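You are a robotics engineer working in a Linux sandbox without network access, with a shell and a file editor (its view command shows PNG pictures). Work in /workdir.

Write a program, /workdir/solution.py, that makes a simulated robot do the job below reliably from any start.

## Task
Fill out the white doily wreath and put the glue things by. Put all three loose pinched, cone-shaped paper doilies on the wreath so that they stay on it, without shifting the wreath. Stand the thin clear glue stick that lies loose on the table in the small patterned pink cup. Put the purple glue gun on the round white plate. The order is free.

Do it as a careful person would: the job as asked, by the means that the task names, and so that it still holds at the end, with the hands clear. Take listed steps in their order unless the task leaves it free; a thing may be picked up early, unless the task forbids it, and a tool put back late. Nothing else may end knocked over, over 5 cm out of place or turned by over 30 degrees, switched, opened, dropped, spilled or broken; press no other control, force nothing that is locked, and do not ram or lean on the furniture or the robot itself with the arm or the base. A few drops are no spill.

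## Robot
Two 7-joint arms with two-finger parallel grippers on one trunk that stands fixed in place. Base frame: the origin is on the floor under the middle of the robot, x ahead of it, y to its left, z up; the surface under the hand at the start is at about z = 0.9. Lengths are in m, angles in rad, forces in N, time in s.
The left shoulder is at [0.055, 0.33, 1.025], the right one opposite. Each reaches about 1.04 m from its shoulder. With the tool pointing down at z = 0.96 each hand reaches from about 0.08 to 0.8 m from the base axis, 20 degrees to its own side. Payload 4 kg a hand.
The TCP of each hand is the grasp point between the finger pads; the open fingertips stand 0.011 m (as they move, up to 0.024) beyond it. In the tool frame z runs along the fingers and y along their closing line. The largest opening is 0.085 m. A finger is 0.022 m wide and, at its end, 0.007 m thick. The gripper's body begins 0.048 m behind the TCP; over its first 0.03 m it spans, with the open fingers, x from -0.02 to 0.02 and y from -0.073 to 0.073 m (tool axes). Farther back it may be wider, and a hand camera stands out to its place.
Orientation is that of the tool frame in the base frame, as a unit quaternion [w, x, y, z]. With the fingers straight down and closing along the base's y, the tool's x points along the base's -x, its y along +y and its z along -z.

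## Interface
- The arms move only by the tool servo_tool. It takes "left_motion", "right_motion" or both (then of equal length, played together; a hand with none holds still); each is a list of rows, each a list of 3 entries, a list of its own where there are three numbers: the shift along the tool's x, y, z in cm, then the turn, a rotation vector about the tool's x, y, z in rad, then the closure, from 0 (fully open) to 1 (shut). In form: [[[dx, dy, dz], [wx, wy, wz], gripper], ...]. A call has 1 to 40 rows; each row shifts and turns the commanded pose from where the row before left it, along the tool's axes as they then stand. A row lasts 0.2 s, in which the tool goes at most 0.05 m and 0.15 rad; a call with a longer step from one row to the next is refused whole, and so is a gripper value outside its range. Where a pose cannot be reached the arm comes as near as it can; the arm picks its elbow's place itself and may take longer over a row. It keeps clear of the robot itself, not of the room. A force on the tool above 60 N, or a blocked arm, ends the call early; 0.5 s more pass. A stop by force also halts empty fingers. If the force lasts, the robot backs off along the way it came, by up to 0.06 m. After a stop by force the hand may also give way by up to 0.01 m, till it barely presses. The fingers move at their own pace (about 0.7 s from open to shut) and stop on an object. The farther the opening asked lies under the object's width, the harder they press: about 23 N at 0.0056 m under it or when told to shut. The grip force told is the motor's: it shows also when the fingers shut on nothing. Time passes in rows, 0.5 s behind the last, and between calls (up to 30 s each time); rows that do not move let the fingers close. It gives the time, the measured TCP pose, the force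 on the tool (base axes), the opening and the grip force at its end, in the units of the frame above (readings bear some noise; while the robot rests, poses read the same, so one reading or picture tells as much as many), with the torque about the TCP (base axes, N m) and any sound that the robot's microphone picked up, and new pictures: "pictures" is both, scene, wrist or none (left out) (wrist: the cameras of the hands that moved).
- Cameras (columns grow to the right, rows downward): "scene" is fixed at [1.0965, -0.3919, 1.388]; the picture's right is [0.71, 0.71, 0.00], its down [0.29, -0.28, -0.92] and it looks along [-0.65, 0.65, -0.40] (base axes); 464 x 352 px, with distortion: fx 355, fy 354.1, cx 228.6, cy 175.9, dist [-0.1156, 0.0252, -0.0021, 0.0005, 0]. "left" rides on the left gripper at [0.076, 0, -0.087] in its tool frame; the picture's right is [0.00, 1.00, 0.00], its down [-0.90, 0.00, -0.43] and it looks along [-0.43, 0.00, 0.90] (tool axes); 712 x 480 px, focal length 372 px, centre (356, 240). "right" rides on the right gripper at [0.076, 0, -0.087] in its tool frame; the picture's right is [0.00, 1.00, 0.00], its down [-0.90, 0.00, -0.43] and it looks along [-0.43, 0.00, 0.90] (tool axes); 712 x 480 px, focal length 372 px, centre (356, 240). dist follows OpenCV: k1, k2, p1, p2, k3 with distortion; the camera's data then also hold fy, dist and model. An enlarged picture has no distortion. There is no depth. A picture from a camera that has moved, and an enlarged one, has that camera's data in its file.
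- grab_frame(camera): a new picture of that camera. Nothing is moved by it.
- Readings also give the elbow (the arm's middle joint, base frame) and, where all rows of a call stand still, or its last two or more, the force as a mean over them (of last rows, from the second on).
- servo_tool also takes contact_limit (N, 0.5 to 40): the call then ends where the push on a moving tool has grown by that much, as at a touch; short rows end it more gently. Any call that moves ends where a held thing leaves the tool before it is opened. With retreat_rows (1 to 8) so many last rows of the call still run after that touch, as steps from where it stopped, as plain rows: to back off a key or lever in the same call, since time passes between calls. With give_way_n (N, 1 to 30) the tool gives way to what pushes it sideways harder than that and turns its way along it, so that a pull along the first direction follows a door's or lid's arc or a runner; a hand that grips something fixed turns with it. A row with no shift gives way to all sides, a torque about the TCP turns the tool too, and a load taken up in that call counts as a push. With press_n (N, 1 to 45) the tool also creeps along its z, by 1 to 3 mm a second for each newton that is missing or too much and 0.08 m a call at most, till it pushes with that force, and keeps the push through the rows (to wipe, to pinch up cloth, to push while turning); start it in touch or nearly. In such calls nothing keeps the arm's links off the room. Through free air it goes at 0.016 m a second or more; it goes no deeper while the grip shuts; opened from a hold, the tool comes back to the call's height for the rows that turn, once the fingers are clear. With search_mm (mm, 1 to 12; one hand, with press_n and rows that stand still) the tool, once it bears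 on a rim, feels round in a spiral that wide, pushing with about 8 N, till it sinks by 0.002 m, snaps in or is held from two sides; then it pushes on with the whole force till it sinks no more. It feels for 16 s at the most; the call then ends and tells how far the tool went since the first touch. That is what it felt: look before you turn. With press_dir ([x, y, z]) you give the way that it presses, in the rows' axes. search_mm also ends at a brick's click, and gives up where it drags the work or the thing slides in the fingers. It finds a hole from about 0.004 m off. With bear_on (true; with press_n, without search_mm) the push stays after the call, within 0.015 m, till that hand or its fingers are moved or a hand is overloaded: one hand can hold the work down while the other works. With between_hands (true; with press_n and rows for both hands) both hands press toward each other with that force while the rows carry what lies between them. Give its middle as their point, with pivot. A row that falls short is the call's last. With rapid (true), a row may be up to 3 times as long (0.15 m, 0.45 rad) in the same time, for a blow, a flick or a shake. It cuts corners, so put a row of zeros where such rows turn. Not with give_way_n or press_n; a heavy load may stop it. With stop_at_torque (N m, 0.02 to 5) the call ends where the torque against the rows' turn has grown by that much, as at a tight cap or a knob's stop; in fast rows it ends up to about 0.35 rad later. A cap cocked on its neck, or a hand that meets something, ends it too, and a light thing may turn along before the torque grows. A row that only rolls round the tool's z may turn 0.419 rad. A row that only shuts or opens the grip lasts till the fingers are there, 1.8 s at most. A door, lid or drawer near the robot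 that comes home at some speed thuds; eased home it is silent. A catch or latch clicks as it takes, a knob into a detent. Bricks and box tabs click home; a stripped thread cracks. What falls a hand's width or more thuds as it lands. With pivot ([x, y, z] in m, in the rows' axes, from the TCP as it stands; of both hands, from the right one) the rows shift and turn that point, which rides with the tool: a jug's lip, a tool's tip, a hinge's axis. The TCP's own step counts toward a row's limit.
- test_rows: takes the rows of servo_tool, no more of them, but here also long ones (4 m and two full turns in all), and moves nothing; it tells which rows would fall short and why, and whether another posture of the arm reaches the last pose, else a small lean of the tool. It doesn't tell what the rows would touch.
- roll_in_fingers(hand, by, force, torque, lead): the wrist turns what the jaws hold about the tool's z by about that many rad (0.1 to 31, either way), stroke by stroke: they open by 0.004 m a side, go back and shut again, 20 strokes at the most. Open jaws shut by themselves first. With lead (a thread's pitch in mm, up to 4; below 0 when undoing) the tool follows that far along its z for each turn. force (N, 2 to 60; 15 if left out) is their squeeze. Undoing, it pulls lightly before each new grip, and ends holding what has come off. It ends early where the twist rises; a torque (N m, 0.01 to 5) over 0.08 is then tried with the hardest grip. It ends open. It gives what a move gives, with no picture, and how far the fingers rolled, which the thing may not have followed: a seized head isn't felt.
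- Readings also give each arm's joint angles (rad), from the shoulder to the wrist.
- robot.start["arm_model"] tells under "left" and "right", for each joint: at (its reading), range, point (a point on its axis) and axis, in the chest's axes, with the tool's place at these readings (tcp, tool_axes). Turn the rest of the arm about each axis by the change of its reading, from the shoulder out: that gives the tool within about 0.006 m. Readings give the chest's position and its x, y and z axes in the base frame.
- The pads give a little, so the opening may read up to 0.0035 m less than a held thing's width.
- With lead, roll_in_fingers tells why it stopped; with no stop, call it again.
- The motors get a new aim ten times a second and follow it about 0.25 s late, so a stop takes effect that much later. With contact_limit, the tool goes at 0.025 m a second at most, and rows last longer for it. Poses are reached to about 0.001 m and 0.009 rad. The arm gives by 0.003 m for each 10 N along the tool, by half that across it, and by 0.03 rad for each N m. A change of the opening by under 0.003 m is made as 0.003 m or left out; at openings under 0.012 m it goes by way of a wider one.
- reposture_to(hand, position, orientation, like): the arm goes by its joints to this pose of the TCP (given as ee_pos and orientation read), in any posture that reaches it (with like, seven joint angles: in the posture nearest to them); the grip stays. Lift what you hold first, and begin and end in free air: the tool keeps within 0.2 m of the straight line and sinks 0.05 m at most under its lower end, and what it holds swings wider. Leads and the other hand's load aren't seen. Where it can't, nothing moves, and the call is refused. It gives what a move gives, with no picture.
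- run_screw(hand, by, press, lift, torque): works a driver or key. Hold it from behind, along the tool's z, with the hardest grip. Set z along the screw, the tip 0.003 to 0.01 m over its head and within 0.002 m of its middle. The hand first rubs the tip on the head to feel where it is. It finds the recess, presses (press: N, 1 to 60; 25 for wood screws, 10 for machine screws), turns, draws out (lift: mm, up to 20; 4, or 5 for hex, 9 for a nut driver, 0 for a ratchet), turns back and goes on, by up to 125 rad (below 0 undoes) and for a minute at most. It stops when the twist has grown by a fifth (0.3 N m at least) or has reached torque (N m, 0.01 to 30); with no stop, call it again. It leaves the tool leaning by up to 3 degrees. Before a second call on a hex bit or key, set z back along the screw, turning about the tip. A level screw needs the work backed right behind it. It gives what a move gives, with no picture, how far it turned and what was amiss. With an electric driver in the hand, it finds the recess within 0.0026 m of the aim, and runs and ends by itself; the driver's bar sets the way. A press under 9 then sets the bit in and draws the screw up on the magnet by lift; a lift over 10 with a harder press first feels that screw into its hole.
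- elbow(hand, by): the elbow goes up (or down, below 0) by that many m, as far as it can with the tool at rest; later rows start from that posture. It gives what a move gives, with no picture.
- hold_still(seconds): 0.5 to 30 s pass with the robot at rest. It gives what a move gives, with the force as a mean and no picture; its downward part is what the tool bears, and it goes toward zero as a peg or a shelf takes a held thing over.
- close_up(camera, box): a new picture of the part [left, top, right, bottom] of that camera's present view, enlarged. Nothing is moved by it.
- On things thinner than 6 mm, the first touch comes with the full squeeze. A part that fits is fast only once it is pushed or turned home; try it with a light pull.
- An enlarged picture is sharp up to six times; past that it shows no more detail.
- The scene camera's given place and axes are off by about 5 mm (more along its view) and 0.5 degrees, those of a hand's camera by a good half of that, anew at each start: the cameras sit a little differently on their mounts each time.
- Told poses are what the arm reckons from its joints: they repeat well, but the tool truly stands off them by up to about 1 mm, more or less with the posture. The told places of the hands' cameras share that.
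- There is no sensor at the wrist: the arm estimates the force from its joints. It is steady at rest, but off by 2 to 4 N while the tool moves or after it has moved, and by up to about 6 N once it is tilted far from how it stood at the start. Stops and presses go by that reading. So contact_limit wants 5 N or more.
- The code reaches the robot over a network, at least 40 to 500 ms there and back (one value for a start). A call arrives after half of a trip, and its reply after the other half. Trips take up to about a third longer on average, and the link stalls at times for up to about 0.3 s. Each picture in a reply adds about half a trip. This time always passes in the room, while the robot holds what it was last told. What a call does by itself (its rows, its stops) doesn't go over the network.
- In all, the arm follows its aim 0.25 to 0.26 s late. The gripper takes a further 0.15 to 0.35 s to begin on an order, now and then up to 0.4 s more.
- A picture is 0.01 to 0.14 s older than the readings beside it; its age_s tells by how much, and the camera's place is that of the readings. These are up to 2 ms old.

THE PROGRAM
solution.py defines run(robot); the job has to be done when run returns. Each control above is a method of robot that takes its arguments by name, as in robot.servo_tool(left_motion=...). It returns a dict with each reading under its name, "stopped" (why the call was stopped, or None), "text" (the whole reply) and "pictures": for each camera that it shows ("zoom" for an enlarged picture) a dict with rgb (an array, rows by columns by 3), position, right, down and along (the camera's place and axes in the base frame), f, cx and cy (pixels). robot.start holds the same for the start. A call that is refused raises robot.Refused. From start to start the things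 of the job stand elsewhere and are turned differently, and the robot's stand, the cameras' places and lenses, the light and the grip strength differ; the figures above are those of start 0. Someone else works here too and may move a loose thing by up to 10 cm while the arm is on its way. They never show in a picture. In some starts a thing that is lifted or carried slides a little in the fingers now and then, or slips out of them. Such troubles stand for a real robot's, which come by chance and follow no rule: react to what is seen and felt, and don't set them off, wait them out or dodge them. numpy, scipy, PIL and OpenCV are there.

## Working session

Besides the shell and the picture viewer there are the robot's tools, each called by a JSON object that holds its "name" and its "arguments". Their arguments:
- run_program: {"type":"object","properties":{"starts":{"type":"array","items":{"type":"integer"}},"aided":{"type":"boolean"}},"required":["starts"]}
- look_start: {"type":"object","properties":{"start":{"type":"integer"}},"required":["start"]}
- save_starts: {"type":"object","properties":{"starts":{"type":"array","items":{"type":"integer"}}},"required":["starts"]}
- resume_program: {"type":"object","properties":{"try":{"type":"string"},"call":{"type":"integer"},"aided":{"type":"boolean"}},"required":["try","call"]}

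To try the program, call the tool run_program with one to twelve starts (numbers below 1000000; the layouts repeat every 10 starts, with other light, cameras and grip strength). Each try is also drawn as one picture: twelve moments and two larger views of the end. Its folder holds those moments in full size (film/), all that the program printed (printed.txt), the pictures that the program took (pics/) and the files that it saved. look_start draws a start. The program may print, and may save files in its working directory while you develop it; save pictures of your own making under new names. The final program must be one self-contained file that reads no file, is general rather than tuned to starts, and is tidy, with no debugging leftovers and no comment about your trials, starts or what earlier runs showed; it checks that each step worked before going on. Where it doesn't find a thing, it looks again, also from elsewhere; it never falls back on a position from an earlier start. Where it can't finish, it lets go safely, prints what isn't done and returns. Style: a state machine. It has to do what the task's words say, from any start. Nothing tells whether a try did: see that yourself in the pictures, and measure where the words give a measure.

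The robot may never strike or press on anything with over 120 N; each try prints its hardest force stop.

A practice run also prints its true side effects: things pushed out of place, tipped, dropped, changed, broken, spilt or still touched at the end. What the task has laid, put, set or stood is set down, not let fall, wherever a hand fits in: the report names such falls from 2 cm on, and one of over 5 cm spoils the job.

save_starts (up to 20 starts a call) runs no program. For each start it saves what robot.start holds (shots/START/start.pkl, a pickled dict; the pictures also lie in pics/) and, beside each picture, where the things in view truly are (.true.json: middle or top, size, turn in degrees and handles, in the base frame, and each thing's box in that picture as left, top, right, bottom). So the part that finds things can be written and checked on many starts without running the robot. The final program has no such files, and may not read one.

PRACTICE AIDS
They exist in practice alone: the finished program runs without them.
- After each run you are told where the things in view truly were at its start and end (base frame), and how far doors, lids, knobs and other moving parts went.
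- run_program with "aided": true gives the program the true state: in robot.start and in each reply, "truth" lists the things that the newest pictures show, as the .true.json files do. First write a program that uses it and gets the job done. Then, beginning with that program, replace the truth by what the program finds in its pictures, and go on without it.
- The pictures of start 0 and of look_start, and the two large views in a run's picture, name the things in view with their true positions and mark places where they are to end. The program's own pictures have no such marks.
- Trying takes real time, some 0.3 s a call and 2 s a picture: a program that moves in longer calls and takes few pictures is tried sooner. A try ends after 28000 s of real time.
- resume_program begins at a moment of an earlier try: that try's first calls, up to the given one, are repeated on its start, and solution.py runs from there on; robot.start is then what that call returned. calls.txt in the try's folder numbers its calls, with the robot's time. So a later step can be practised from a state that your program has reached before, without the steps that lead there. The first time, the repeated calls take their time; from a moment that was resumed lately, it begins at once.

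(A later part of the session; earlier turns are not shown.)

View /workdir/tmp/m.png

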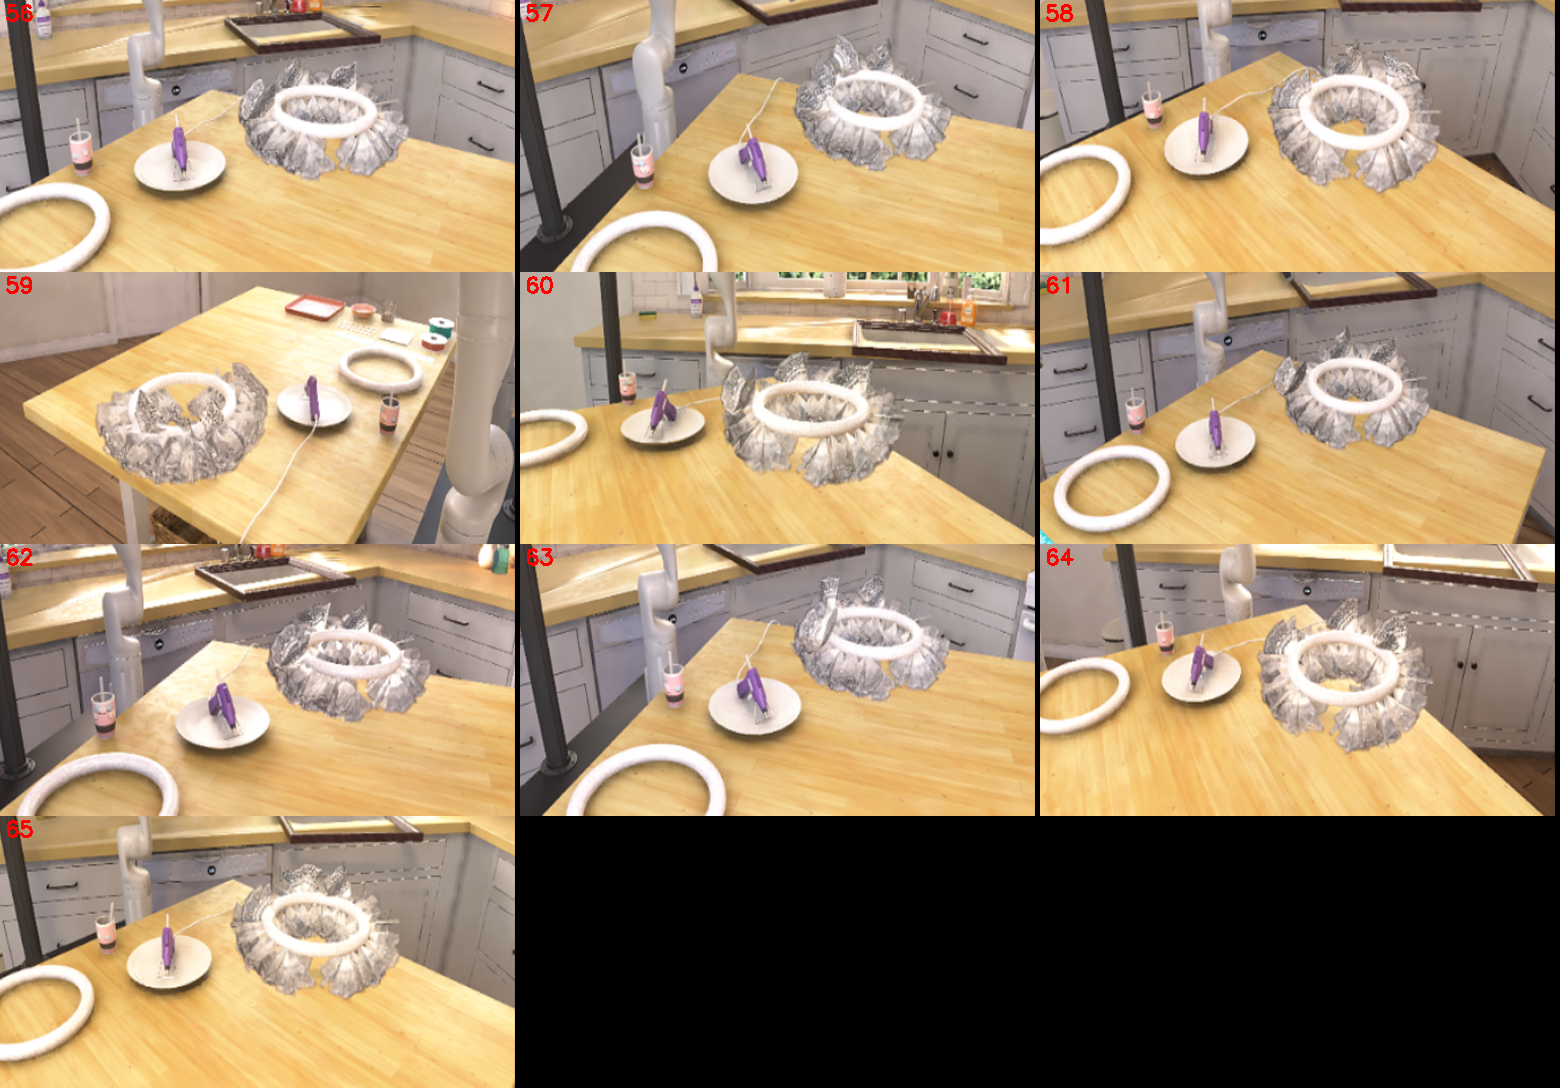

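View /workdir/tmp/m2.png

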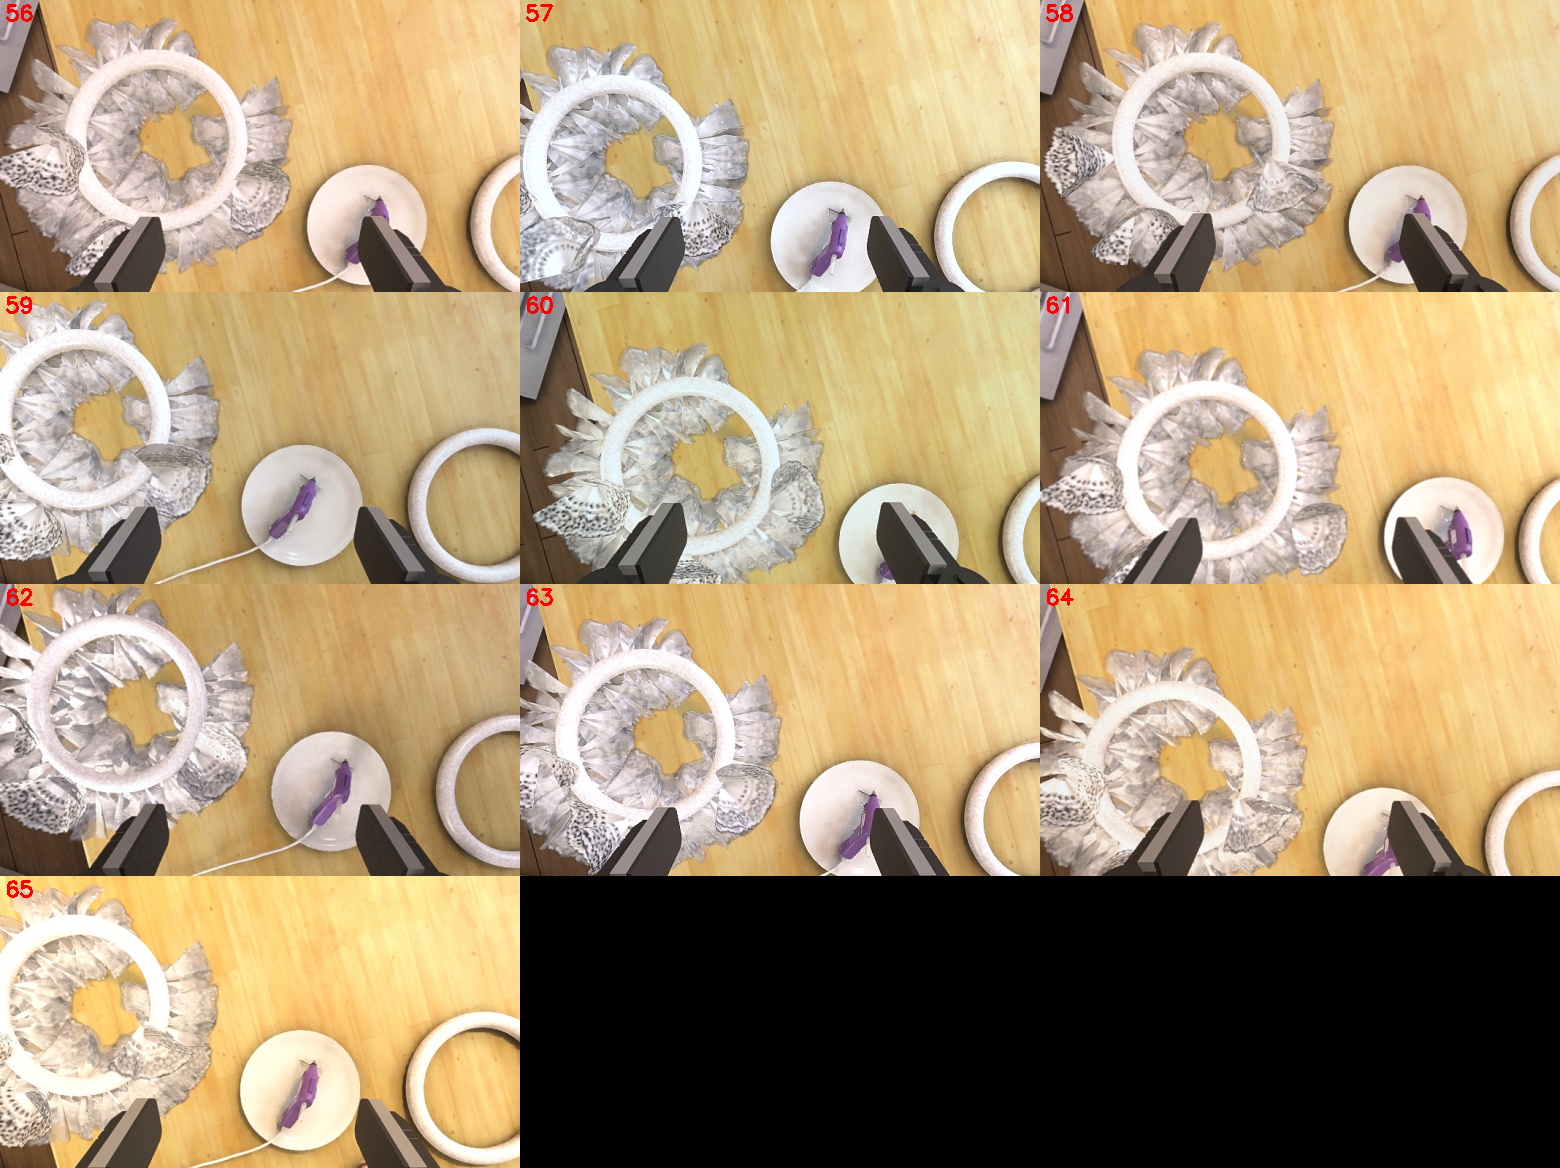

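{"name": "run_program", "arguments": {"starts": [66,67,68,69,70,71,72,73,74,75,76,78]}}

```text
start 66: the program ran to its end; ended at 362 s after 136 calls; force stops 0; side effects: none; picture: runs/021_start66/film.png
truly, at the start (base frame, m): pinched doily middle [0.633, 0.048, 0.919], its own corners [[0.605, 0.024, 0.962], [0.608, 0.092, 0.921], [0.619, 0.102, 0.906], [0.598, 0.022, 0.954]], 33% lying open; doily wreath middle [0.643, 0.341, 0.958], turned 0.0 degrees; pinched doily middle [0.6, -0.055, 0.922], its own corners [[0.566, -0.006, 0.932], [0.584, -0.1, 0.942], [0.584, -0.108, 0.929], [0.57, -0.009, 0.942]], 24% lying open; pinched doily middle [0.758, 0.048, 0.917], its own corners [[0.787, 0.021, 0.951], [0.717, 0.015, 0.906], [0.706, 0.026, 0.913], [0.799, 0.02, 0.942]], 32% lying open; glue stick middle [0.244, 0.126, 0.903], turned 100.0 degrees; candle cup top [0.245, -0.056, 0.904], turned 140.0 degrees; hot glue gun middle [0.278, 0.328, 0.92], turned -40.0 degrees; side plate middle [0.43, 0.06, 0.91], turned 0.0 degrees; glue stick in the gun middle [0.275, 0.33, 0.969], slid to 0.0 (shut 0.0, open 0.036); small cup middle [0.245, -0.056, 0.935], turned 140.0 degrees; bare foam ring middle [0.35, -0.24, 0.913], turned 0.0 degrees
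truly, at the end (base frame, m): pinched doily middle [0.67, 0.479, 1.003], its own corners [[0.664, 0.431, 1.034], [0.629, 0.504, 1.018], [0.632, 0.523, 1.005], [0.655, 0.432, 1.026]], 36% lying open; doily wreath middle [0.643, 0.341, 0.958], turned 0.0 degrees; pinched doily middle [0.555, 0.438, 1.012], its own corners [[0.532, 0.48, 1.049], [0.539, 0.39, 1.02], [0.534, 0.387, 1.005], [0.54, 0.473, 1.055]], 28% lying open; pinched doily middle [0.547, 0.222, 0.998], its own corners [[0.538, 0.183, 1.034], [0.502, 0.252, 0.999], [0.512, 0.268, 1.002], [0.533, 0.175, 1.023]], 35% lying open; candle cup top [0.245, -0.056, 0.904], turned 140.0 degrees; hot glue gun middle [0.43, 0.059, 0.926], turned -38.0 degrees; side plate middle [0.43, 0.06, 0.91], turned 0.0 degrees; spare ribbon middle [0.405, -0.43, 0.9], its own corners [[0.584, -0.454, 0.9], [0.585, -0.416, 0.9], [0.226, -0.406, 0.9], [0.225, -0.444, 0.9]], 100% lying open; glue stick in the gun middle [0.427, 0.061, 0.975], slid to 0.0 (shut 0.0, open 0.036); glue drip tile middle [0.385, -0.53, 0.903], turned 0.0 degrees; coral ribbon spool middle [0.255, -0.535, 0.913], turned 30.0 degrees; bare foam ring middle [0.35, -0.24, 0.913], turned 0.0 degrees; glue gun trigger middle [0.425, 0.063, 0.931], slid to -0.0 (shut 0.0, open 0.008); wooden craft stick middle [0.54, -0.5, 0.901], turned -2.0 degrees; wooden craft stick middle [0.54, -0.527, 0.901], turned 0.0 degrees; jar of pearl beads middle [0.46, -0.65, 0.935], turned 0.0 degrees
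truly, parts that move: glue stick in the gun slides from 0 (shut) to 36 (open) mm: 0 at the start, 0 to 0 on the way, 0 at the end; glue gun trigger slides from 0 (shut) to 8 (open) mm: -0 at the start, -0 to -0 on the way, -0 at the end
All done.

start 67: the program ran to its end; ended at 343 s after 138 calls; force stops 0; side effects: none; picture: runs/021_start67/film.png
truly, at the start (base frame, m): pinched doily middle [0.633, 0.148, 0.919], its own corners [[0.605, 0.124, 0.962], [0.608, 0.192, 0.921], [0.619, 0.202, 0.906], [0.598, 0.122, 0.954]], 33% lying open; doily wreath middle [0.643, 0.441, 0.958], turned 0.0 degrees; pinched doily middle [0.6, 0.045, 0.922], its own corners [[0.566, 0.094, 0.932], [0.584, 0.0, 0.942], [0.584, -0.008, 0.929], [0.57, 0.091, 0.942]], 24% lying open; pinched doily middle [0.758, 0.148, 0.917], its own corners [[0.787, 0.121, 0.951], [0.717, 0.115, 0.906], [0.706, 0.126, 0.913], [0.799, 0.12, 0.942]], 32% lying open; glue stick middle [0.244, 0.226, 0.903], turned 100.0 degrees; candle cup top [0.213, 0.056, 0.904], turned -110.0 degrees; hot glue gun middle [0.278, 0.428, 0.92], turned -40.0 degrees; side plate middle [0.43, 0.16, 0.91], turned 0.0 degrees; glue stick in the gun middle [0.275, 0.43, 0.969], slid to 0.0 (shut 0.0, open 0.036); bare foam ring middle [0.35, -0.14, 0.913], turned 0.0 degrees; small cup middle [0.213, 0.056, 0.935], turned -110.0 degrees
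truly, at the end (base frame, m): pinched doily middle [0.507, 0.491, 0.998], its own corners [[0.499, 0.435, 1.001], [0.459, 0.505, 1.01], [0.462, 0.525, 1.01], [0.496, 0.436, 0.992]], 35% lying open; doily wreath middle [0.643, 0.441, 0.958], turned 0.0 degrees; pinched doily middle [0.643, 0.585, 1.012], its own corners [[0.613, 0.628, 1.041], [0.634, 0.537, 1.028], [0.63, 0.531, 1.014], [0.621, 0.624, 1.049]], 28% lying open; pinched doily middle [0.529, 0.333, 0.997], its own corners [[0.557, 0.301, 1.028], [0.479, 0.314, 1.001], [0.472, 0.329, 1.006], [0.562, 0.295, 1.017]], 35% lying open; glue stick middle [0.214, 0.054, 0.955], turned 31.0 degrees; candle cup top [0.213, 0.056, 0.904], turned -110.0 degrees; hot glue gun middle [0.431, 0.161, 0.926], turned -40.0 degrees; side plate middle [0.43, 0.16, 0.91], turned 0.0 degrees; glue stick in the gun middle [0.428, 0.164, 0.975], slid to 0.0 (shut 0.0, open 0.036); glue drip tile middle [0.385, -0.43, 0.903], turned 0.0 degrees; coral ribbon spool middle [0.255, -0.435, 0.913], turned 30.0 degrees; jar of pearl beads middle [0.46, -0.55, 0.935], turned 0.0 degrees; spare ribbon middle [0.405, -0.33, 0.9], its own corners [[0.584, -0.354, 0.9], [0.585, -0.316, 0.9], [0.226, -0.306, 0.9], [0.225, -0.344, 0.9]], 100% lying open; turquoise ribbon spool middle [0.255, -0.55, 0.921], turned 30.0 degrees; wooden craft stick middle [0.54, -0.427, 0.901], turned 0.0 degrees; wooden craft stick middle [0.54, -0.4, 0.901], turned -2.0 degrees
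truly, parts that move: glue stick in the gun slides from 0 (shut) to 36 (open) mm: 0 at the start, 0 to 0 on the way, 0 at the end; glue gun trigger slides from 0 (shut) to 8 (open) mm: -0 at the start, -0 to -0 on the way, -0 at the end
All done.

start 68: the program ran to its end; ended at 352 s after 136 calls; force stops 0; side effects: none; picture: runs/021_start68/film.png
truly, at the start (base frame, m): pinched doily middle [0.633, 0.048, 0.919], its own corners [[0.605, 0.024, 0.962], [0.608, 0.092, 0.921], [0.619, 0.102, 0.906], [0.598, 0.022, 0.954]], 33% lying open; doily wreath middle [0.643, 0.341, 0.958], turned 0.0 degrees; pinched doily middle [0.6, -0.055, 0.922], its own corners [[0.566, -0.006, 0.932], [0.584, -0.1, 0.942], [0.584, -0.108, 0.929], [0.57, -0.009, 0.942]], 24% lying open; pinched doily middle [0.758, 0.048, 0.917], its own corners [[0.787, 0.021, 0.951], [0.717, 0.015, 0.906], [0.706, 0.026, 0.913], [0.799, 0.02, 0.942]], 32% lying open; glue stick middle [0.244, 0.126, 0.903], turned 100.0 degrees; candle cup top [0.258, 0.009, 0.904], turned 60.0 degrees; hot glue gun middle [0.278, 0.328, 0.92], turned -40.0 degrees; side plate middle [0.43, 0.06, 0.91], turned 0.0 degrees; glue stick in the gun middle [0.275, 0.33, 0.969], slid to 0.0 (shut 0.0, open 0.036); small cup middle [0.258, 0.009, 0.935], turned 60.0 degrees; bare foam ring middle [0.35, -0.24, 0.913], turned 0.0 degrees
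truly, at the end (base frame, m): pinched doily middle [0.669, 0.478, 1.002], its own corners [[0.66, 0.434, 1.037], [0.628, 0.505, 1.015], [0.632, 0.522, 1.002], [0.652, 0.432, 1.029]], 37% lying open; doily wreath middle [0.643, 0.341, 0.958], turned 0.0 degrees; pinched doily middle [0.556, 0.434, 1.011], its own corners [[0.541, 0.469, 1.058], [0.538, 0.385, 1.013], [0.531, 0.386, 0.999], [0.549, 0.461, 1.062]], 28% lying open; pinched doily middle [0.538, 0.227, 0.999], its own corners [[0.548, 0.185, 1.03], [0.485, 0.229, 1.001], [0.485, 0.246, 1.008], [0.551, 0.177, 1.018]], 34% lying open; glue stick middle [0.258, 0.004, 0.955], turned -170.0 degrees; hot glue gun middle [0.433, 0.058, 0.926], turned -39.0 degrees; side plate middle [0.43, 0.06, 0.91], turned 0.0 degrees; spare ribbon middle [0.405, -0.43, 0.9], its own corners [[0.584, -0.454, 0.9], [0.585, -0.416, 0.9], [0.226, -0.406, 0.9], [0.225, -0.444, 0.9]], 100% lying open; glue stick in the gun middle [0.43, 0.06, 0.975], slid to 0.0 (shut 0.0, open 0.036); glue drip tile middle [0.385, -0.53, 0.903], turned 0.0 degrees; coral ribbon spool middle [0.255, -0.535, 0.913], turned 30.0 degrees; bare foam ring middle [0.35, -0.24, 0.913], turned 0.0 degrees; glue gun trigger middle [0.428, 0.062, 0.931], slid to -0.0 (shut 0.0, open 0.008); wooden craft stick middle [0.54, -0.5, 0.901], turned -2.0 degrees; wooden craft stick middle [0.54, -0.527, 0.901], turned 0.0 degrees; jar of pearl beads middle [0.46, -0.65, 0.935], turned 0.0 degrees
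truly, parts that move: glue stick in the gun slides from 0 (shut) to 36 (open) mm: 0 at the start, 0 to 0 on the way, 0 at the end; glue gun trigger slides from 0 (shut) to 8 (open) mm: -0 at the start, -0 to -0 on the way, -0 at the end
All done.

start 69: the program ran to its end; ended at 355 s after 139 calls; force stops 0; side effects: none; picture: runs/021_start69/film.png
truly, at the start (base frame, m): pinched doily middle [0.683, 0.148, 0.919], its own corners [[0.655, 0.124, 0.962], [0.658, 0.192, 0.921], [0.669, 0.202, 0.906], [0.648, 0.122, 0.954]], 33% lying open; doily wreath middle [0.693, 0.441, 0.958], turned 0.0 degrees; pinched doily middle [0.65, 0.045, 0.922], its own corners [[0.616, 0.094, 0.932], [0.634, 0.0, 0.942], [0.634, -0.008, 0.929], [0.62, 0.091, 0.942]], 24% lying open; pinched doily middle [0.808, 0.148, 0.917], its own corners [[0.837, 0.121, 0.951], [0.767, 0.115, 0.906], [0.756, 0.126, 0.913], [0.849, 0.12, 0.942]], 32% lying open; glue stick middle [0.294, 0.226, 0.903], turned 100.0 degrees; candle cup top [0.286, 0.136, 0.904], turned 2.0 degrees; hot glue gun middle [0.328, 0.428, 0.92], turned -40.0 degrees; side plate middle [0.48, 0.16, 0.91], turned 0.0 degrees; glue stick in the gun middle [0.325, 0.43, 0.969], slid to 0.0 (shut 0.0, open 0.036); bare foam ring middle [0.4, -0.14, 0.913], turned 0.0 degrees; small cup middle [0.286, 0.136, 0.935], turned 2.0 degrees; spare ribbon middle [0.455, -0.33, 0.9], its own corners [[0.634, -0.354, 0.9], [0.635, -0.316, 0.9], [0.276, -0.306, 0.9], [0.275, -0.344, 0.9]], 100% lying open
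truly, at the end (base frame, m): pinched doily middle [0.682, 0.57, 1.004], its own corners [[0.671, 0.517, 1.022], [0.643, 0.593, 1.026], [0.648, 0.613, 1.02], [0.663, 0.518, 1.014]], 39% lying open; doily wreath middle [0.693, 0.441, 0.958], turned 0.0 degrees; pinched doily middle [0.55, 0.487, 0.996], its own corners [[0.551, 0.515, 1.049], [0.51, 0.455, 0.988], [0.505, 0.461, 0.976], [0.554, 0.505, 1.052]], 29% lying open; pinched doily middle [0.576, 0.358, 1.002], its own corners [[0.619, 0.342, 1.028], [0.547, 0.313, 0.996], [0.533, 0.32, 1.005], [0.627, 0.343, 1.018]], 32% lying open; glue stick middle [0.286, 0.129, 0.955], turned 54.0 degrees; candle cup top [0.286, 0.136, 0.904], turned 2.0 degrees; hot glue gun middle [0.481, 0.16, 0.926], turned -40.0 degrees; side plate middle [0.48, 0.16, 0.91], turned 0.0 degrees; glue stick in the gun middle [0.479, 0.162, 0.975], slid to 0.0 (shut 0.0, open 0.036); coral ribbon spool middle [0.305, -0.435, 0.913], turned 30.0 degrees; glue drip tile middle [0.435, -0.43, 0.903], turned 0.0 degrees; turquoise ribbon spool middle [0.305, -0.55, 0.921], turned 30.0 degrees; spare ribbon middle [0.455, -0.33, 0.9], its own corners [[0.634, -0.354, 0.9], [0.635, -0.316, 0.9], [0.276, -0.306, 0.9], [0.275, -0.344, 0.9]], 100% lying open; jar of pearl beads middle [0.51, -0.55, 0.935], turned 0.0 degrees; wooden craft stick middle [0.59, -0.427, 0.901], turned 0.0 degrees; wooden craft stick middle [0.59, -0.4, 0.901], turned -2.0 degrees
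truly, parts that move: glue stick in the gun slides from 0 (shut) to 36 (open) mm: 0 at the start, 0 to 0 on the way, 0 at the end; glue gun trigger slides from 0 (shut) to 8 (open) mm: -0 at the start, -0 to -0 on the way, -0 at the end
All done.

start 70: the program ran to its end; ended at 357 s after 144 calls; force stops 0; side effects: none; picture: runs/021_start70/film.png
truly, at the start (base frame, m): pinched doily middle [0.583, 0.048, 0.919], its own corners [[0.555, 0.024, 0.962], [0.558, 0.092, 0.921], [0.569, 0.102, 0.906], [0.548, 0.022, 0.954]], 33% lying open; doily wreath middle [0.593, 0.341, 0.958], turned 0.0 degrees; pinched doily middle [0.55, -0.055, 0.922], its own corners [[0.516, -0.006, 0.932], [0.534, -0.1, 0.942], [0.534, -0.108, 0.929], [0.52, -0.009, 0.942]], 24% lying open; pinched doily middle [0.708, 0.048, 0.917], its own corners [[0.737, 0.021, 0.951], [0.667, 0.015, 0.906], [0.656, 0.026, 0.913], [0.749, 0.02, 0.942]], 32% lying open; glue stick middle [0.194, 0.126, 0.903], turned 100.0 degrees; candle cup top [0.162, 0.011, 0.904], turned 5.0 degrees; hot glue gun middle [0.228, 0.328, 0.92], turned -40.0 degrees; side plate middle [0.38, 0.06, 0.91], turned 0.0 degrees; bare foam ring middle [0.3, -0.24, 0.913], turned 0.0 degrees; small cup middle [0.162, 0.011, 0.935], turned 5.0 degrees
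truly, at the end (base frame, m): pinched doily middle [0.586, 0.498, 1.021], its own corners [[0.568, 0.468, 1.066], [0.556, 0.537, 1.028], [0.565, 0.55, 1.012], [0.556, 0.467, 1.055]], 31% lying open; doily wreath middle [0.593, 0.341, 0.958], turned 0.0 degrees; pinched doily middle [0.483, 0.42, 1.01], its own corners [[0.451, 0.459, 1.043], [0.475, 0.37, 1.02], [0.472, 0.366, 1.005], [0.459, 0.454, 1.051]], 27% lying open; pinched doily middle [0.483, 0.229, 0.998], its own corners [[0.503, 0.191, 1.029], [0.43, 0.22, 1.0], [0.427, 0.236, 1.006], [0.508, 0.184, 1.018]], 34% lying open; glue stick middle [0.162, 0.009, 0.955], turned 47.0 degrees; candle cup top [0.162, 0.011, 0.904], turned 5.0 degrees; hot glue gun middle [0.382, 0.058, 0.926], turned -40.0 degrees; side plate middle [0.38, 0.06, 0.91], turned 0.0 degrees; spare ribbon middle [0.355, -0.43, 0.9], its own corners [[0.534, -0.454, 0.9], [0.535, -0.416, 0.9], [0.176, -0.406, 0.9], [0.175, -0.444, 0.9]], 100% lying open; glue drip tile middle [0.335, -0.53, 0.903], turned 0.0 degrees; glue stick in the gun middle [0.379, 0.06, 0.975], slid to 0.0 (shut 0.0, open 0.036); wooden craft stick middle [0.49, -0.5, 0.901], turned -2.0 degrees; wooden craft stick middle [0.49, -0.527, 0.901], turned 0.0 degrees; bare foam ring middle [0.3, -0.24, 0.913], turned 0.0 degrees; coral ribbon spool middle [0.205, -0.535, 0.913], turned 30.0 degrees; wooden craft stick middle [0.49, -0.554, 0.901], turned 2.0 degrees
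truly, parts that move: glue stick in the gun slides from 0 (shut) to 36 (open) mm: 0 at the start, 0 to 0 on the way, 0 at the end; glue gun trigger slides from 0 (shut) to 8 (open) mm: -0 at the start, -0 to -0 on the way, -0 at the end
turn_stick: a thing is no longer where it was seen
All done.

start 71: the program ran to its end; ended at 394 s after 138 calls; force stops 0; side effects: none; picture: runs/021_start71/film.png
truly, at the start (base frame, m): pinched doily middle [0.583, 0.048, 0.919], its own corners [[0.555, 0.024, 0.962], [0.558, 0.092, 0.921], [0.569, 0.102, 0.906], [0.548, 0.022, 0.954]], 33% lying open; doily wreath middle [0.593, 0.341, 0.958], turned 0.0 degrees; pinched doily middle [0.55, -0.055, 0.922], its own corners [[0.516, -0.006, 0.932], [0.534, -0.1, 0.942], [0.534, -0.108, 0.929], [0.52, -0.009, 0.942]], 24% lying open; pinched doily middle [0.708, 0.048, 0.917], its own corners [[0.737, 0.021, 0.951], [0.667, 0.015, 0.906], [0.656, 0.026, 0.913], [0.749, 0.02, 0.942]], 32% lying open; glue stick middle [0.194, 0.126, 0.903], turned 100.0 degrees; candle cup top [0.166, -0.062, 0.904], turned -153.0 degrees; hot glue gun middle [0.228, 0.328, 0.92], turned -40.0 degrees; side plate middle [0.384, 0.01, 0.91], turned -178.0 degrees; glue stick in the gun middle [0.225, 0.33, 0.969], slid to 0.0 (shut 0.0, open 0.036); bare foam ring middle [0.3, -0.24, 0.913], turned 0.0 degrees; small cup middle [0.166, -0.062, 0.935], turned -153.0 degrees
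truly, at the end (base frame, m): pinched doily middle [0.62, 0.481, 1.003], its own corners [[0.585, 0.452, 1.037], [0.612, 0.528, 1.022], [0.626, 0.538, 1.01], [0.577, 0.457, 1.029]], 37% lying open; doily wreath middle [0.593, 0.341, 0.958], turned 0.0 degrees; pinched doily middle [0.51, 0.439, 1.012], its own corners [[0.492, 0.476, 1.055], [0.493, 0.39, 1.015], [0.485, 0.39, 1.0], [0.5, 0.468, 1.061]], 28% lying open; pinched doily middle [0.479, 0.224, 0.997], its own corners [[0.508, 0.199, 1.034], [0.433, 0.196, 0.995], [0.424, 0.21, 0.999], [0.517, 0.193, 1.025]], 34% lying open; glue stick middle [0.163, -0.066, 0.955], turned 166.0 degrees; candle cup top [0.166, -0.062, 0.904], turned -153.0 degrees; hot glue gun middle [0.389, 0.004, 0.926], turned -41.0 degrees; side plate middle [0.384, 0.01, 0.91], turned -178.0 degrees; spare ribbon middle [0.355, -0.43, 0.9], its own corners [[0.534, -0.454, 0.9], [0.535, -0.416, 0.9], [0.176, -0.406, 0.9], [0.175, -0.444, 0.9]], 100% lying open; glue drip tile middle [0.335, -0.53, 0.903], turned 0.0 degrees; wooden craft stick middle [0.49, -0.5, 0.901], turned -2.0 degrees; wooden craft stick middle [0.49, -0.527, 0.901], turned 0.0 degrees; bare foam ring middle [0.3, -0.24, 0.913], turned 0.0 degrees; coral ribbon spool middle [0.205, -0.535, 0.913], turned 30.0 degrees; glue stick in the gun middle [0.386, 0.006, 0.975], slid to 0.0 (shut 0.0, open 0.036); wooden craft stick middle [0.49, -0.554, 0.901], turned 2.0 degrees
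truly, parts that move: glue stick in the gun slides from 0 (shut) to 36 (open) mm: 0 at the start, 0 to 0 on the way, 0 at the end; glue gun trigger slides from 0 (shut) to 8 (open) mm: -0 at the start, -0 to -0 on the way, -0 at the end
All done.

start 72: the program ran to its end; ended at 373 s after 153 calls; force stops 0; side effects: none; picture: runs/021_start72/film.png
truly, at the start (base frame, m): pinched doily middle [0.683, 0.098, 0.919], its own corners [[0.655, 0.074, 0.962], [0.658, 0.142, 0.921], [0.669, 0.152, 0.906], [0.648, 0.072, 0.954]], 33% lying open; doily wreath middle [0.693, 0.391, 0.958], turned 0.0 degrees; pinched doily middle [0.65, -0.005, 0.922], its own corners [[0.616, 0.044, 0.932], [0.634, -0.05, 0.942], [0.634, -0.058, 0.929], [0.62, 0.041, 0.942]], 24% lying open; pinched doily middle [0.808, 0.098, 0.917], its own corners [[0.837, 0.071, 0.951], [0.767, 0.065, 0.906], [0.756, 0.076, 0.913], [0.849, 0.07, 0.942]], 32% lying open; glue stick middle [0.294, 0.176, 0.903], turned 100.0 degrees; candle cup top [0.263, -0.004, 0.904], turned -66.0 degrees; hot glue gun middle [0.328, 0.378, 0.92], turned -40.0 degrees; side plate middle [0.48, 0.11, 0.91], turned 0.0 degrees; glue stick in the gun middle [0.325, 0.38, 0.969], slid to 0.0 (shut 0.0, open 0.036); small cup middle [0.263, -0.004, 0.935], turned -66.0 degrees; bare foam ring middle [0.4, -0.19, 0.913], turned 0.0 degrees
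truly, at the end (base frame, m): pinched doily middle [0.571, 0.479, 1.005], its own corners [[0.526, 0.449, 1.021], [0.569, 0.515, 1.041], [0.587, 0.526, 1.034], [0.521, 0.458, 1.016]], 39% lying open; doily wreath middle [0.693, 0.391, 0.958], turned 0.0 degrees; pinched doily middle [0.703, 0.533, 1.011], its own corners [[0.659, 0.567, 1.034], [0.709, 0.486, 1.032], [0.708, 0.478, 1.019], [0.667, 0.567, 1.042]], 27% lying open; pinched doily middle [0.582, 0.282, 0.996], its own corners [[0.612, 0.258, 1.032], [0.538, 0.251, 0.994], [0.528, 0.264, 0.999], [0.622, 0.254, 1.024]], 34% lying open; glue stick middle [0.265, -0.006, 0.955], turned -34.0 degrees; candle cup top [0.263, -0.004, 0.904], turned -66.0 degrees; hot glue gun middle [0.481, 0.11, 0.926], turned -39.0 degrees; side plate middle [0.48, 0.11, 0.91], turned 0.0 degrees; glue stick in the gun middle [0.478, 0.112, 0.975], slid to 0.0 (shut 0.0, open 0.036); coral ribbon spool middle [0.305, -0.485, 0.913], turned 30.0 degrees; glue drip tile middle [0.435, -0.48, 0.903], turned 0.0 degrees; spare ribbon middle [0.455, -0.38, 0.9], its own corners [[0.634, -0.404, 0.9], [0.635, -0.366, 0.9], [0.276, -0.356, 0.9], [0.275, -0.394, 0.9]], 100% lying open; glue gun trigger middle [0.476, 0.114, 0.931], slid to -0.0 (shut 0.0, open 0.008); turquoise ribbon spool middle [0.305, -0.6, 0.921], turned 30.0 degrees; jar of pearl beads middle [0.51, -0.6, 0.935], turned 0.0 degrees; bare foam ring middle [0.4, -0.19, 0.913], turned 0.0 degrees
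truly, parts that move: glue stick in the gun slides from 0 (shut) to 36 (open) mm: 0 at the start, 0 to 0 on the way, 0 at the end; glue gun trigger slides from 0 (shut) to 8 (open) mm: -0 at the start, -0 to -0 on the way, -0 at the end
All done.

start 73: the program ran to its end; ended at 385 s after 148 calls; force stops 0; side effects: none; picture: runs/021_start73/film.png
truly, at the start (base frame, m): pinched doily middle [0.633, 0.098, 0.919], its own corners [[0.605, 0.074, 0.962], [0.608, 0.142, 0.921], [0.619, 0.152, 0.906], [0.598, 0.072, 0.954]], 33% lying open; doily wreath middle [0.643, 0.391, 0.958], turned 0.0 degrees; pinched doily middle [0.6, -0.005, 0.922], its own corners [[0.566, 0.044, 0.932], [0.584, -0.05, 0.942], [0.584, -0.058, 0.929], [0.57, 0.041, 0.942]], 24% lying open; pinched doily middle [0.758, 0.098, 0.917], its own corners [[0.787, 0.071, 0.951], [0.717, 0.065, 0.906], [0.706, 0.076, 0.913], [0.799, 0.07, 0.942]], 32% lying open; glue stick middle [0.244, 0.176, 0.903], turned 100.0 degrees; candle cup top [0.248, 0.084, 0.904], turned -173.0 degrees; hot glue gun middle [0.278, 0.378, 0.92], turned -40.0 degrees; side plate middle [0.43, 0.11, 0.91], turned 0.0 degrees; glue stick in the gun middle [0.275, 0.38, 0.969], slid to 0.0 (shut 0.0, open 0.036); small cup middle [0.248, 0.084, 0.935], turned -173.0 degrees; bare foam ring middle [0.35, -0.19, 0.913], turned 0.0 degrees
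truly, at the end (base frame, m): pinched doily middle [0.639, 0.521, 1.003], its own corners [[0.629, 0.468, 1.022], [0.601, 0.545, 1.026], [0.605, 0.565, 1.019], [0.62, 0.47, 1.014]], 39% lying open; doily wreath middle [0.643, 0.391, 0.958], turned 0.0 degrees; pinched doily middle [0.499, 0.432, 0.993], its own corners [[0.516, 0.444, 1.051], [0.454, 0.408, 0.984], [0.448, 0.419, 0.975], [0.517, 0.432, 1.049]], 27% lying open; pinched doily middle [0.535, 0.278, 0.998], its own corners [[0.554, 0.239, 1.03], [0.482, 0.271, 1.0], [0.479, 0.287, 1.006], [0.556, 0.232, 1.019]], 34% lying open; glue stick middle [0.247, 0.079, 0.955], turned 99.0 degrees; candle cup top [0.248, 0.084, 0.904], turned -173.0 degrees; hot glue gun middle [0.431, 0.111, 0.926], turned -40.0 degrees; side plate middle [0.43, 0.11, 0.91], turned 0.0 degrees; glue stick in the gun middle [0.428, 0.113, 0.975], slid to 0.0 (shut 0.0, open 0.036); glue drip tile middle [0.385, -0.48, 0.903], turned 0.0 degrees; spare ribbon middle [0.405, -0.38, 0.9], its own corners [[0.584, -0.404, 0.9], [0.585, -0.366, 0.9], [0.226, -0.356, 0.9], [0.225, -0.394, 0.9]], 100% lying open; coral ribbon spool middle [0.255, -0.485, 0.913], turned 30.0 degrees; jar of pearl beads middle [0.46, -0.6, 0.935], turned 0.0 degrees; turquoise ribbon spool middle [0.255, -0.6, 0.921], turned 30.0 degrees; wooden craft stick middle [0.54, -0.45, 0.901], turned -2.0 degrees; wooden craft stick middle [0.54, -0.477, 0.901], turned 0.0 degrees
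truly, parts that move: glue stick in the gun slides from 0 (shut) to 36 (open) mm: 0 at the start, 0 to 0 on the way, 0 at the end; glue gun trigger slides from 0 (shut) to 8 (open) mm: -0 at the start, -0 to -0 on the way, -0 at the end
turn_stick: a thing is no longer where it was seen
All done.

start 74: the program ran to its end; ended at 560 s after 224 calls; force stops 0; side effects: none; picture: runs/021_start74/film.png
truly, at the start (base frame, m): pinched doily middle [0.583, 0.098, 0.919], its own corners [[0.555, 0.074, 0.962], [0.558, 0.142, 0.921], [0.569, 0.152, 0.906], [0.548, 0.072, 0.954]], 33% lying open; doily wreath middle [0.593, 0.391, 0.958], turned 0.0 degrees; pinched doily middle [0.55, -0.005, 0.922], its own corners [[0.516, 0.044, 0.932], [0.534, -0.05, 0.942], [0.534, -0.058, 0.929], [0.52, 0.041, 0.942]], 24% lying open; pinched doily middle [0.708, 0.098, 0.917], its own corners [[0.737, 0.071, 0.951], [0.667, 0.065, 0.906], [0.656, 0.076, 0.913], [0.749, 0.07, 0.942]], 32% lying open; glue stick middle [0.194, 0.176, 0.903], turned 100.0 degrees; candle cup top [0.21, 0.056, 0.904], turned 131.0 degrees; hot glue gun middle [0.228, 0.378, 0.92], turned -40.0 degrees; side plate middle [0.38, 0.11, 0.91], turned 0.0 degrees; small cup middle [0.21, 0.056, 0.935], turned 131.0 degrees; bare foam ring middle [0.3, -0.19, 0.913], turned 0.0 degrees
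truly, at the end (base frame, m): pinched doily middle [0.62, 0.529, 1.003], its own corners [[0.613, 0.484, 1.037], [0.578, 0.555, 1.016], [0.581, 0.572, 1.002], [0.604, 0.483, 1.029]], 36% lying open; doily wreath middle [0.593, 0.391, 0.958], turned 0.0 degrees; pinched doily middle [0.483, 0.472, 1.01], its own corners [[0.453, 0.513, 1.042], [0.473, 0.422, 1.021], [0.47, 0.418, 1.006], [0.46, 0.508, 1.049]], 27% lying open; pinched doily middle [0.49, 0.268, 0.998], its own corners [[0.51, 0.233, 1.032], [0.438, 0.254, 0.992], [0.432, 0.269, 0.997], [0.517, 0.226, 1.022]], 34% lying open; glue stick middle [0.21, 0.053, 0.955], turned -147.0 degrees; candle cup top [0.21, 0.056, 0.904], turned 131.0 degrees; hot glue gun middle [0.38, 0.111, 0.926], turned -40.0 degrees; side plate middle [0.38, 0.11, 0.91], turned 0.0 degrees; spare ribbon middle [0.355, -0.38, 0.9], its own corners [[0.534, -0.404, 0.9], [0.535, -0.366, 0.9], [0.176, -0.356, 0.9], [0.175, -0.394, 0.9]], 100% lying open; glue drip tile middle [0.335, -0.48, 0.903], turned 0.0 degrees; glue stick in the gun middle [0.378, 0.114, 0.975], slid to 0.0 (shut 0.0, open 0.036); jar of pearl beads middle [0.41, -0.6, 0.935], turned 0.0 degrees; wooden craft stick middle [0.49, -0.45, 0.901], turned -2.0 degrees; wooden craft stick middle [0.49, -0.477, 0.901], turned 0.0 degrees; coral ribbon spool middle [0.205, -0.485, 0.913], turned 30.0 degrees; wooden craft stick middle [0.49, -0.504, 0.901], turned 2.0 degrees
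truly, parts that move: glue stick in the gun slides from 0 (shut) to 36 (open) mm: 0 at the start, 0 to 0 on the way, 0 at the end; glue gun trigger slides from 0 (shut) to 8 (open) mm: -0 at the start, -0 to -0 on the way, -0 at the end
turn_stick: a thing is no longer where it was seen
look_at_doilies: the wreath is nowhere to be seen
All done.

start 75: the program ran to its end; ended at 466 s after 183 calls; force stops 0; side effects: none; picture: runs/021_start75/film.png
truly, at the start (base frame, m): pinched doily middle [0.683, 0.148, 0.919], its own corners [[0.655, 0.124, 0.962], [0.658, 0.192, 0.921], [0.669, 0.202, 0.906], [0.648, 0.122, 0.954]], 33% lying open; doily wreath middle [0.693, 0.441, 0.958], turned 0.0 degrees; pinched doily middle [0.65, 0.045, 0.922], its own corners [[0.616, 0.094, 0.932], [0.634, 0.0, 0.942], [0.634, -0.008, 0.929], [0.62, 0.091, 0.942]], 24% lying open; pinched doily middle [0.808, 0.148, 0.917], its own corners [[0.837, 0.121, 0.951], [0.767, 0.115, 0.906], [0.756, 0.126, 0.913], [0.849, 0.12, 0.942]], 32% lying open; glue stick middle [0.294, 0.226, 0.903], turned 100.0 degrees; candle cup top [0.312, 0.089, 0.904], turned -159.0 degrees; hot glue gun middle [0.328, 0.428, 0.92], turned -40.0 degrees; side plate middle [0.48, 0.16, 0.91], turned 0.0 degrees; glue stick in the gun middle [0.325, 0.43, 0.969], slid to 0.0 (shut 0.0, open 0.036); bare foam ring middle [0.4, -0.14, 0.913], turned 0.0 degrees; small cup middle [0.312, 0.089, 0.935], turned -159.0 degrees; spare ribbon middle [0.455, -0.33, 0.9], its own corners [[0.634, -0.354, 0.9], [0.635, -0.316, 0.9], [0.276, -0.306, 0.9], [0.275, -0.344, 0.9]], 100% lying open
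truly, at the end (base frame, m): pinched doily middle [0.694, 0.577, 1.009], its own corners [[0.728, 0.551, 1.047], [0.65, 0.556, 1.023], [0.637, 0.566, 1.007], [0.724, 0.543, 1.04]], 35% lying open; doily wreath middle [0.693, 0.441, 0.958], turned 0.0 degrees; pinched doily middle [0.578, 0.521, 1.01], its own corners [[0.557, 0.572, 1.035], [0.563, 0.475, 1.03], [0.558, 0.469, 1.017], [0.564, 0.567, 1.043]], 28% lying open; pinched doily middle [0.576, 0.331, 0.997], its own corners [[0.605, 0.298, 1.028], [0.526, 0.313, 1.002], [0.52, 0.328, 1.008], [0.609, 0.291, 1.017]], 35% lying open; glue stick middle [0.315, 0.1, 0.954], turned 73.0 degrees; candle cup top [0.312, 0.089, 0.904], turned -159.0 degrees; hot glue gun middle [0.485, 0.163, 0.926], turned -49.0 degrees; side plate middle [0.48, 0.16, 0.91], turned 0.0 degrees; glue stick in the gun middle [0.483, 0.166, 0.975], slid to 0.0 (shut 0.0, open 0.036); coral ribbon spool middle [0.305, -0.435, 0.913], turned 30.0 degrees; glue drip tile middle [0.435, -0.43, 0.903], turned 0.0 degrees; turquoise ribbon spool middle [0.305, -0.55, 0.921], turned 30.0 degrees; spare ribbon middle [0.455, -0.33, 0.9], its own corners [[0.634, -0.354, 0.9], [0.635, -0.316, 0.9], [0.276, -0.306, 0.9], [0.275, -0.344, 0.9]], 100% lying open; jar of pearl beads middle [0.51, -0.55, 0.935], turned 0.0 degrees; wooden craft stick middle [0.59, -0.427, 0.901], turned 0.0 degrees; wooden craft stick middle [0.59, -0.4, 0.901], turned -2.0 degrees
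truly, parts that move: glue stick in the gun slides from 0 (shut) to 36 (open) mm: 0 at the start, 0 to 0 on the way, 0 at the end; glue gun trigger slides from 0 (shut) to 8 (open) mm: -0 at the start, -0 to -0 on the way, -0 at the end
lift_stick: a thing is no longer where it was seen
All done.

start 76: the program ran to its end; ended at 637 s after 224 calls; force stops 1, the hardest at 60 N; side effects: none; picture: runs/021_start76/film.png
truly, at the start (base frame, m): pinched doily middle [0.633, 0.048, 0.919], its own corners [[0.605, 0.024, 0.962], [0.608, 0.092, 0.921], [0.619, 0.102, 0.906], [0.598, 0.022, 0.954]], 33% lying open; doily wreath middle [0.643, 0.341, 0.958], turned 0.0 degrees; pinched doily middle [0.6, -0.055, 0.922], its own corners [[0.566, -0.006, 0.932], [0.584, -0.1, 0.942], [0.584, -0.108, 0.929], [0.57, -0.009, 0.942]], 24% lying open; pinched doily middle [0.758, 0.048, 0.917], its own corners [[0.787, 0.021, 0.951], [0.717, 0.015, 0.906], [0.706, 0.026, 0.913], [0.799, 0.02, 0.942]], 32% lying open; glue stick middle [0.244, 0.126, 0.903], turned 100.0 degrees; candle cup top [0.245, -0.056, 0.904], turned 140.0 degrees; hot glue gun middle [0.278, 0.328, 0.92], turned -40.0 degrees; side plate middle [0.43, 0.06, 0.91], turned 0.0 degrees; glue stick in the gun middle [0.275, 0.33, 0.969], slid to 0.0 (shut 0.0, open 0.036); small cup middle [0.245, -0.056, 0.935], turned 140.0 degrees; bare foam ring middle [0.35, -0.24, 0.913], turned 0.0 degrees
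truly, at the end (base frame, m): pinched doily middle [0.649, 0.421, 1.064], its own corners [[0.594, 0.414, 1.081], [0.641, 0.444, 1.019], [0.666, 0.445, 1.013], [0.597, 0.405, 1.067]], 27% lying open; doily wreath middle [0.643, 0.341, 0.958], turned 0.0 degrees; pinched doily middle [0.617, 0.472, 1.007], its own corners [[0.607, 0.498, 1.054], [0.579, 0.442, 0.998], [0.573, 0.453, 0.994], [0.609, 0.486, 1.056]], 27% lying open; pinched doily middle [0.529, 0.422, 1.009], its own corners [[0.568, 0.417, 1.044], [0.516, 0.372, 0.997], [0.499, 0.374, 1.002], [0.577, 0.421, 1.036]], 31% lying open; glue stick middle [0.244, -0.057, 0.955], turned -151.0 degrees; candle cup top [0.245, -0.056, 0.904], turned 140.0 degrees; hot glue gun middle [0.429, 0.059, 0.926], turned -40.0 degrees; side plate middle [0.43, 0.06, 0.91], turned 0.0 degrees; spare ribbon middle [0.405, -0.43, 0.9], its own corners [[0.584, -0.454, 0.9], [0.585, -0.416, 0.9], [0.226, -0.406, 0.9], [0.225, -0.444, 0.9]], 100% lying open; glue stick in the gun middle [0.426, 0.061, 0.975], slid to 0.0 (shut 0.0, open 0.036); glue drip tile middle [0.385, -0.53, 0.903], turned 0.0 degrees; coral ribbon spool middle [0.255, -0.535, 0.913], turned 30.0 degrees; bare foam ring middle [0.35, -0.24, 0.913], turned 0.0 degrees; glue gun trigger middle [0.424, 0.063, 0.931], slid to -0.0 (shut 0.0, open 0.008); wooden craft stick middle [0.54, -0.5, 0.901], turned -2.0 degrees; wooden craft stick middle [0.54, -0.527, 0.901], turned 0.0 degrees
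truly, parts that move: glue stick in the gun slides from 0 (shut) to 36 (open) mm: 0 at the start, 0 to 0 on the way, 0 at the end; glue gun trigger slides from 0 (shut) to 8 (open) mm: -0 at the start, -0 to -0 on the way, -0 at the end
lay_doily: stopped in row 34 (left hand): the arm was blocked; the commanded pose is now the measured one
lay_doily: the hand fell short of its pose
pick_doily: the fingers shut to 0.0000 m
look_at_doilies: the doily is nowhere to be seen
look_at_doilies: the doily is nowhere to be seen
look_at_doilies: the doily is nowhere to be seen
Not done: not all doilies are seen on the wreath.

start 78: the program ran to its end; ended at 458 s after 160 calls; force stops 0; side effects: none; picture: runs/021_start78/film.png
truly, at the start (base frame, m): pinched doily middle [0.633, 0.048, 0.919], its own corners [[0.605, 0.024, 0.962], [0.608, 0.092, 0.921], [0.619, 0.102, 0.906], [0.598, 0.022, 0.954]], 33% lying open; doily wreath middle [0.643, 0.341, 0.958], turned 0.0 degrees; pinched doily middle [0.6, -0.055, 0.922], its own corners [[0.566, -0.006, 0.932], [0.584, -0.1, 0.942], [0.584, -0.108, 0.929], [0.57, -0.009, 0.942]], 24% lying open; pinched doily middle [0.758, 0.048, 0.917], its own corners [[0.787, 0.021, 0.951], [0.717, 0.015, 0.906], [0.706, 0.026, 0.913], [0.799, 0.02, 0.942]], 32% lying open; glue stick middle [0.244, 0.126, 0.903], turned 100.0 degrees; candle cup top [0.258, 0.009, 0.904], turned 60.0 degrees; hot glue gun middle [0.278, 0.328, 0.92], turned -40.0 degrees; side plate middle [0.43, 0.06, 0.91], turned 0.0 degrees; glue stick in the gun middle [0.275, 0.33, 0.969], slid to 0.0 (shut 0.0, open 0.036); small cup middle [0.258, 0.009, 0.935], turned 60.0 degrees; bare foam ring middle [0.35, -0.24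, 0.913], turned 0.0 degrees
truly, at the end (base frame, m): pinched doily middle [0.533, 0.228, 0.997], its own corners [[0.528, 0.224, 1.042], [0.494, 0.257, 1.008], [0.496, 0.267, 0.993], [0.52, 0.21, 1.041]], 32% lying open; doily wreath middle [0.635, 0.351, 0.958], turned 1.0 degrees; pinched doily middle [0.643, 0.495, 1.007], its own corners [[0.64, 0.549, 1.033], [0.611, 0.459, 1.023], [0.604, 0.456, 1.01], [0.644, 0.542, 1.041]], 27% lying open; pinched doily middle [0.528, 0.435, 1.007], its own corners [[0.557, 0.46, 1.042], [0.555, 0.389, 1.002], [0.543, 0.38, 1.007], [0.561, 0.471, 1.033]], 31% lying open; glue stick middle [0.258, 0.001, 0.955], turned -69.0 degrees; candle cup top [0.258, 0.009, 0.904], turned 60.0 degrees; hot glue gun middle [0.431, 0.059, 0.926], turned -40.0 degrees; side plate middle [0.43, 0.06, 0.91], turned 0.0 degrees; spare ribbon middle [0.405, -0.43, 0.9], its own corners [[0.584, -0.454, 0.9], [0.585, -0.416, 0.9], [0.226, -0.406, 0.9], [0.225, -0.444, 0.9]], 100% lying open; glue stick in the gun middle [0.429, 0.061, 0.975], slid to 0.0 (shut 0.0, open 0.036); glue drip tile middle [0.385, -0.53, 0.903], turned 0.0 degrees; coral ribbon spool middle [0.255, -0.535, 0.913], turned 30.0 degrees; bare foam ring middle [0.35, -0.24, 0.913], turned 0.0 degrees; glue gun trigger middle [0.426, 0.063, 0.931], slid to -0.0 (shut 0.0, open 0.008); wooden craft stick middle [0.54, -0.5, 0.901], turned -2.0 degrees; wooden craft stick middle [0.54, -0.527, 0.901], turned 0.0 degrees
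truly, parts that move: glue stick in the gun slides from 0 (shut) to 36 (open) mm: 0 at the start, 0 to 0 on the way, 0 at the end; glue gun trigger slides from 0 (shut) to 8 (open) mm: -0 at the start, -0 to -0 on the way, -0 at the end
lay_doily: stopped in row 34 (left hand): the arm was blocked; the commanded pose is now the measured one
All done.
```

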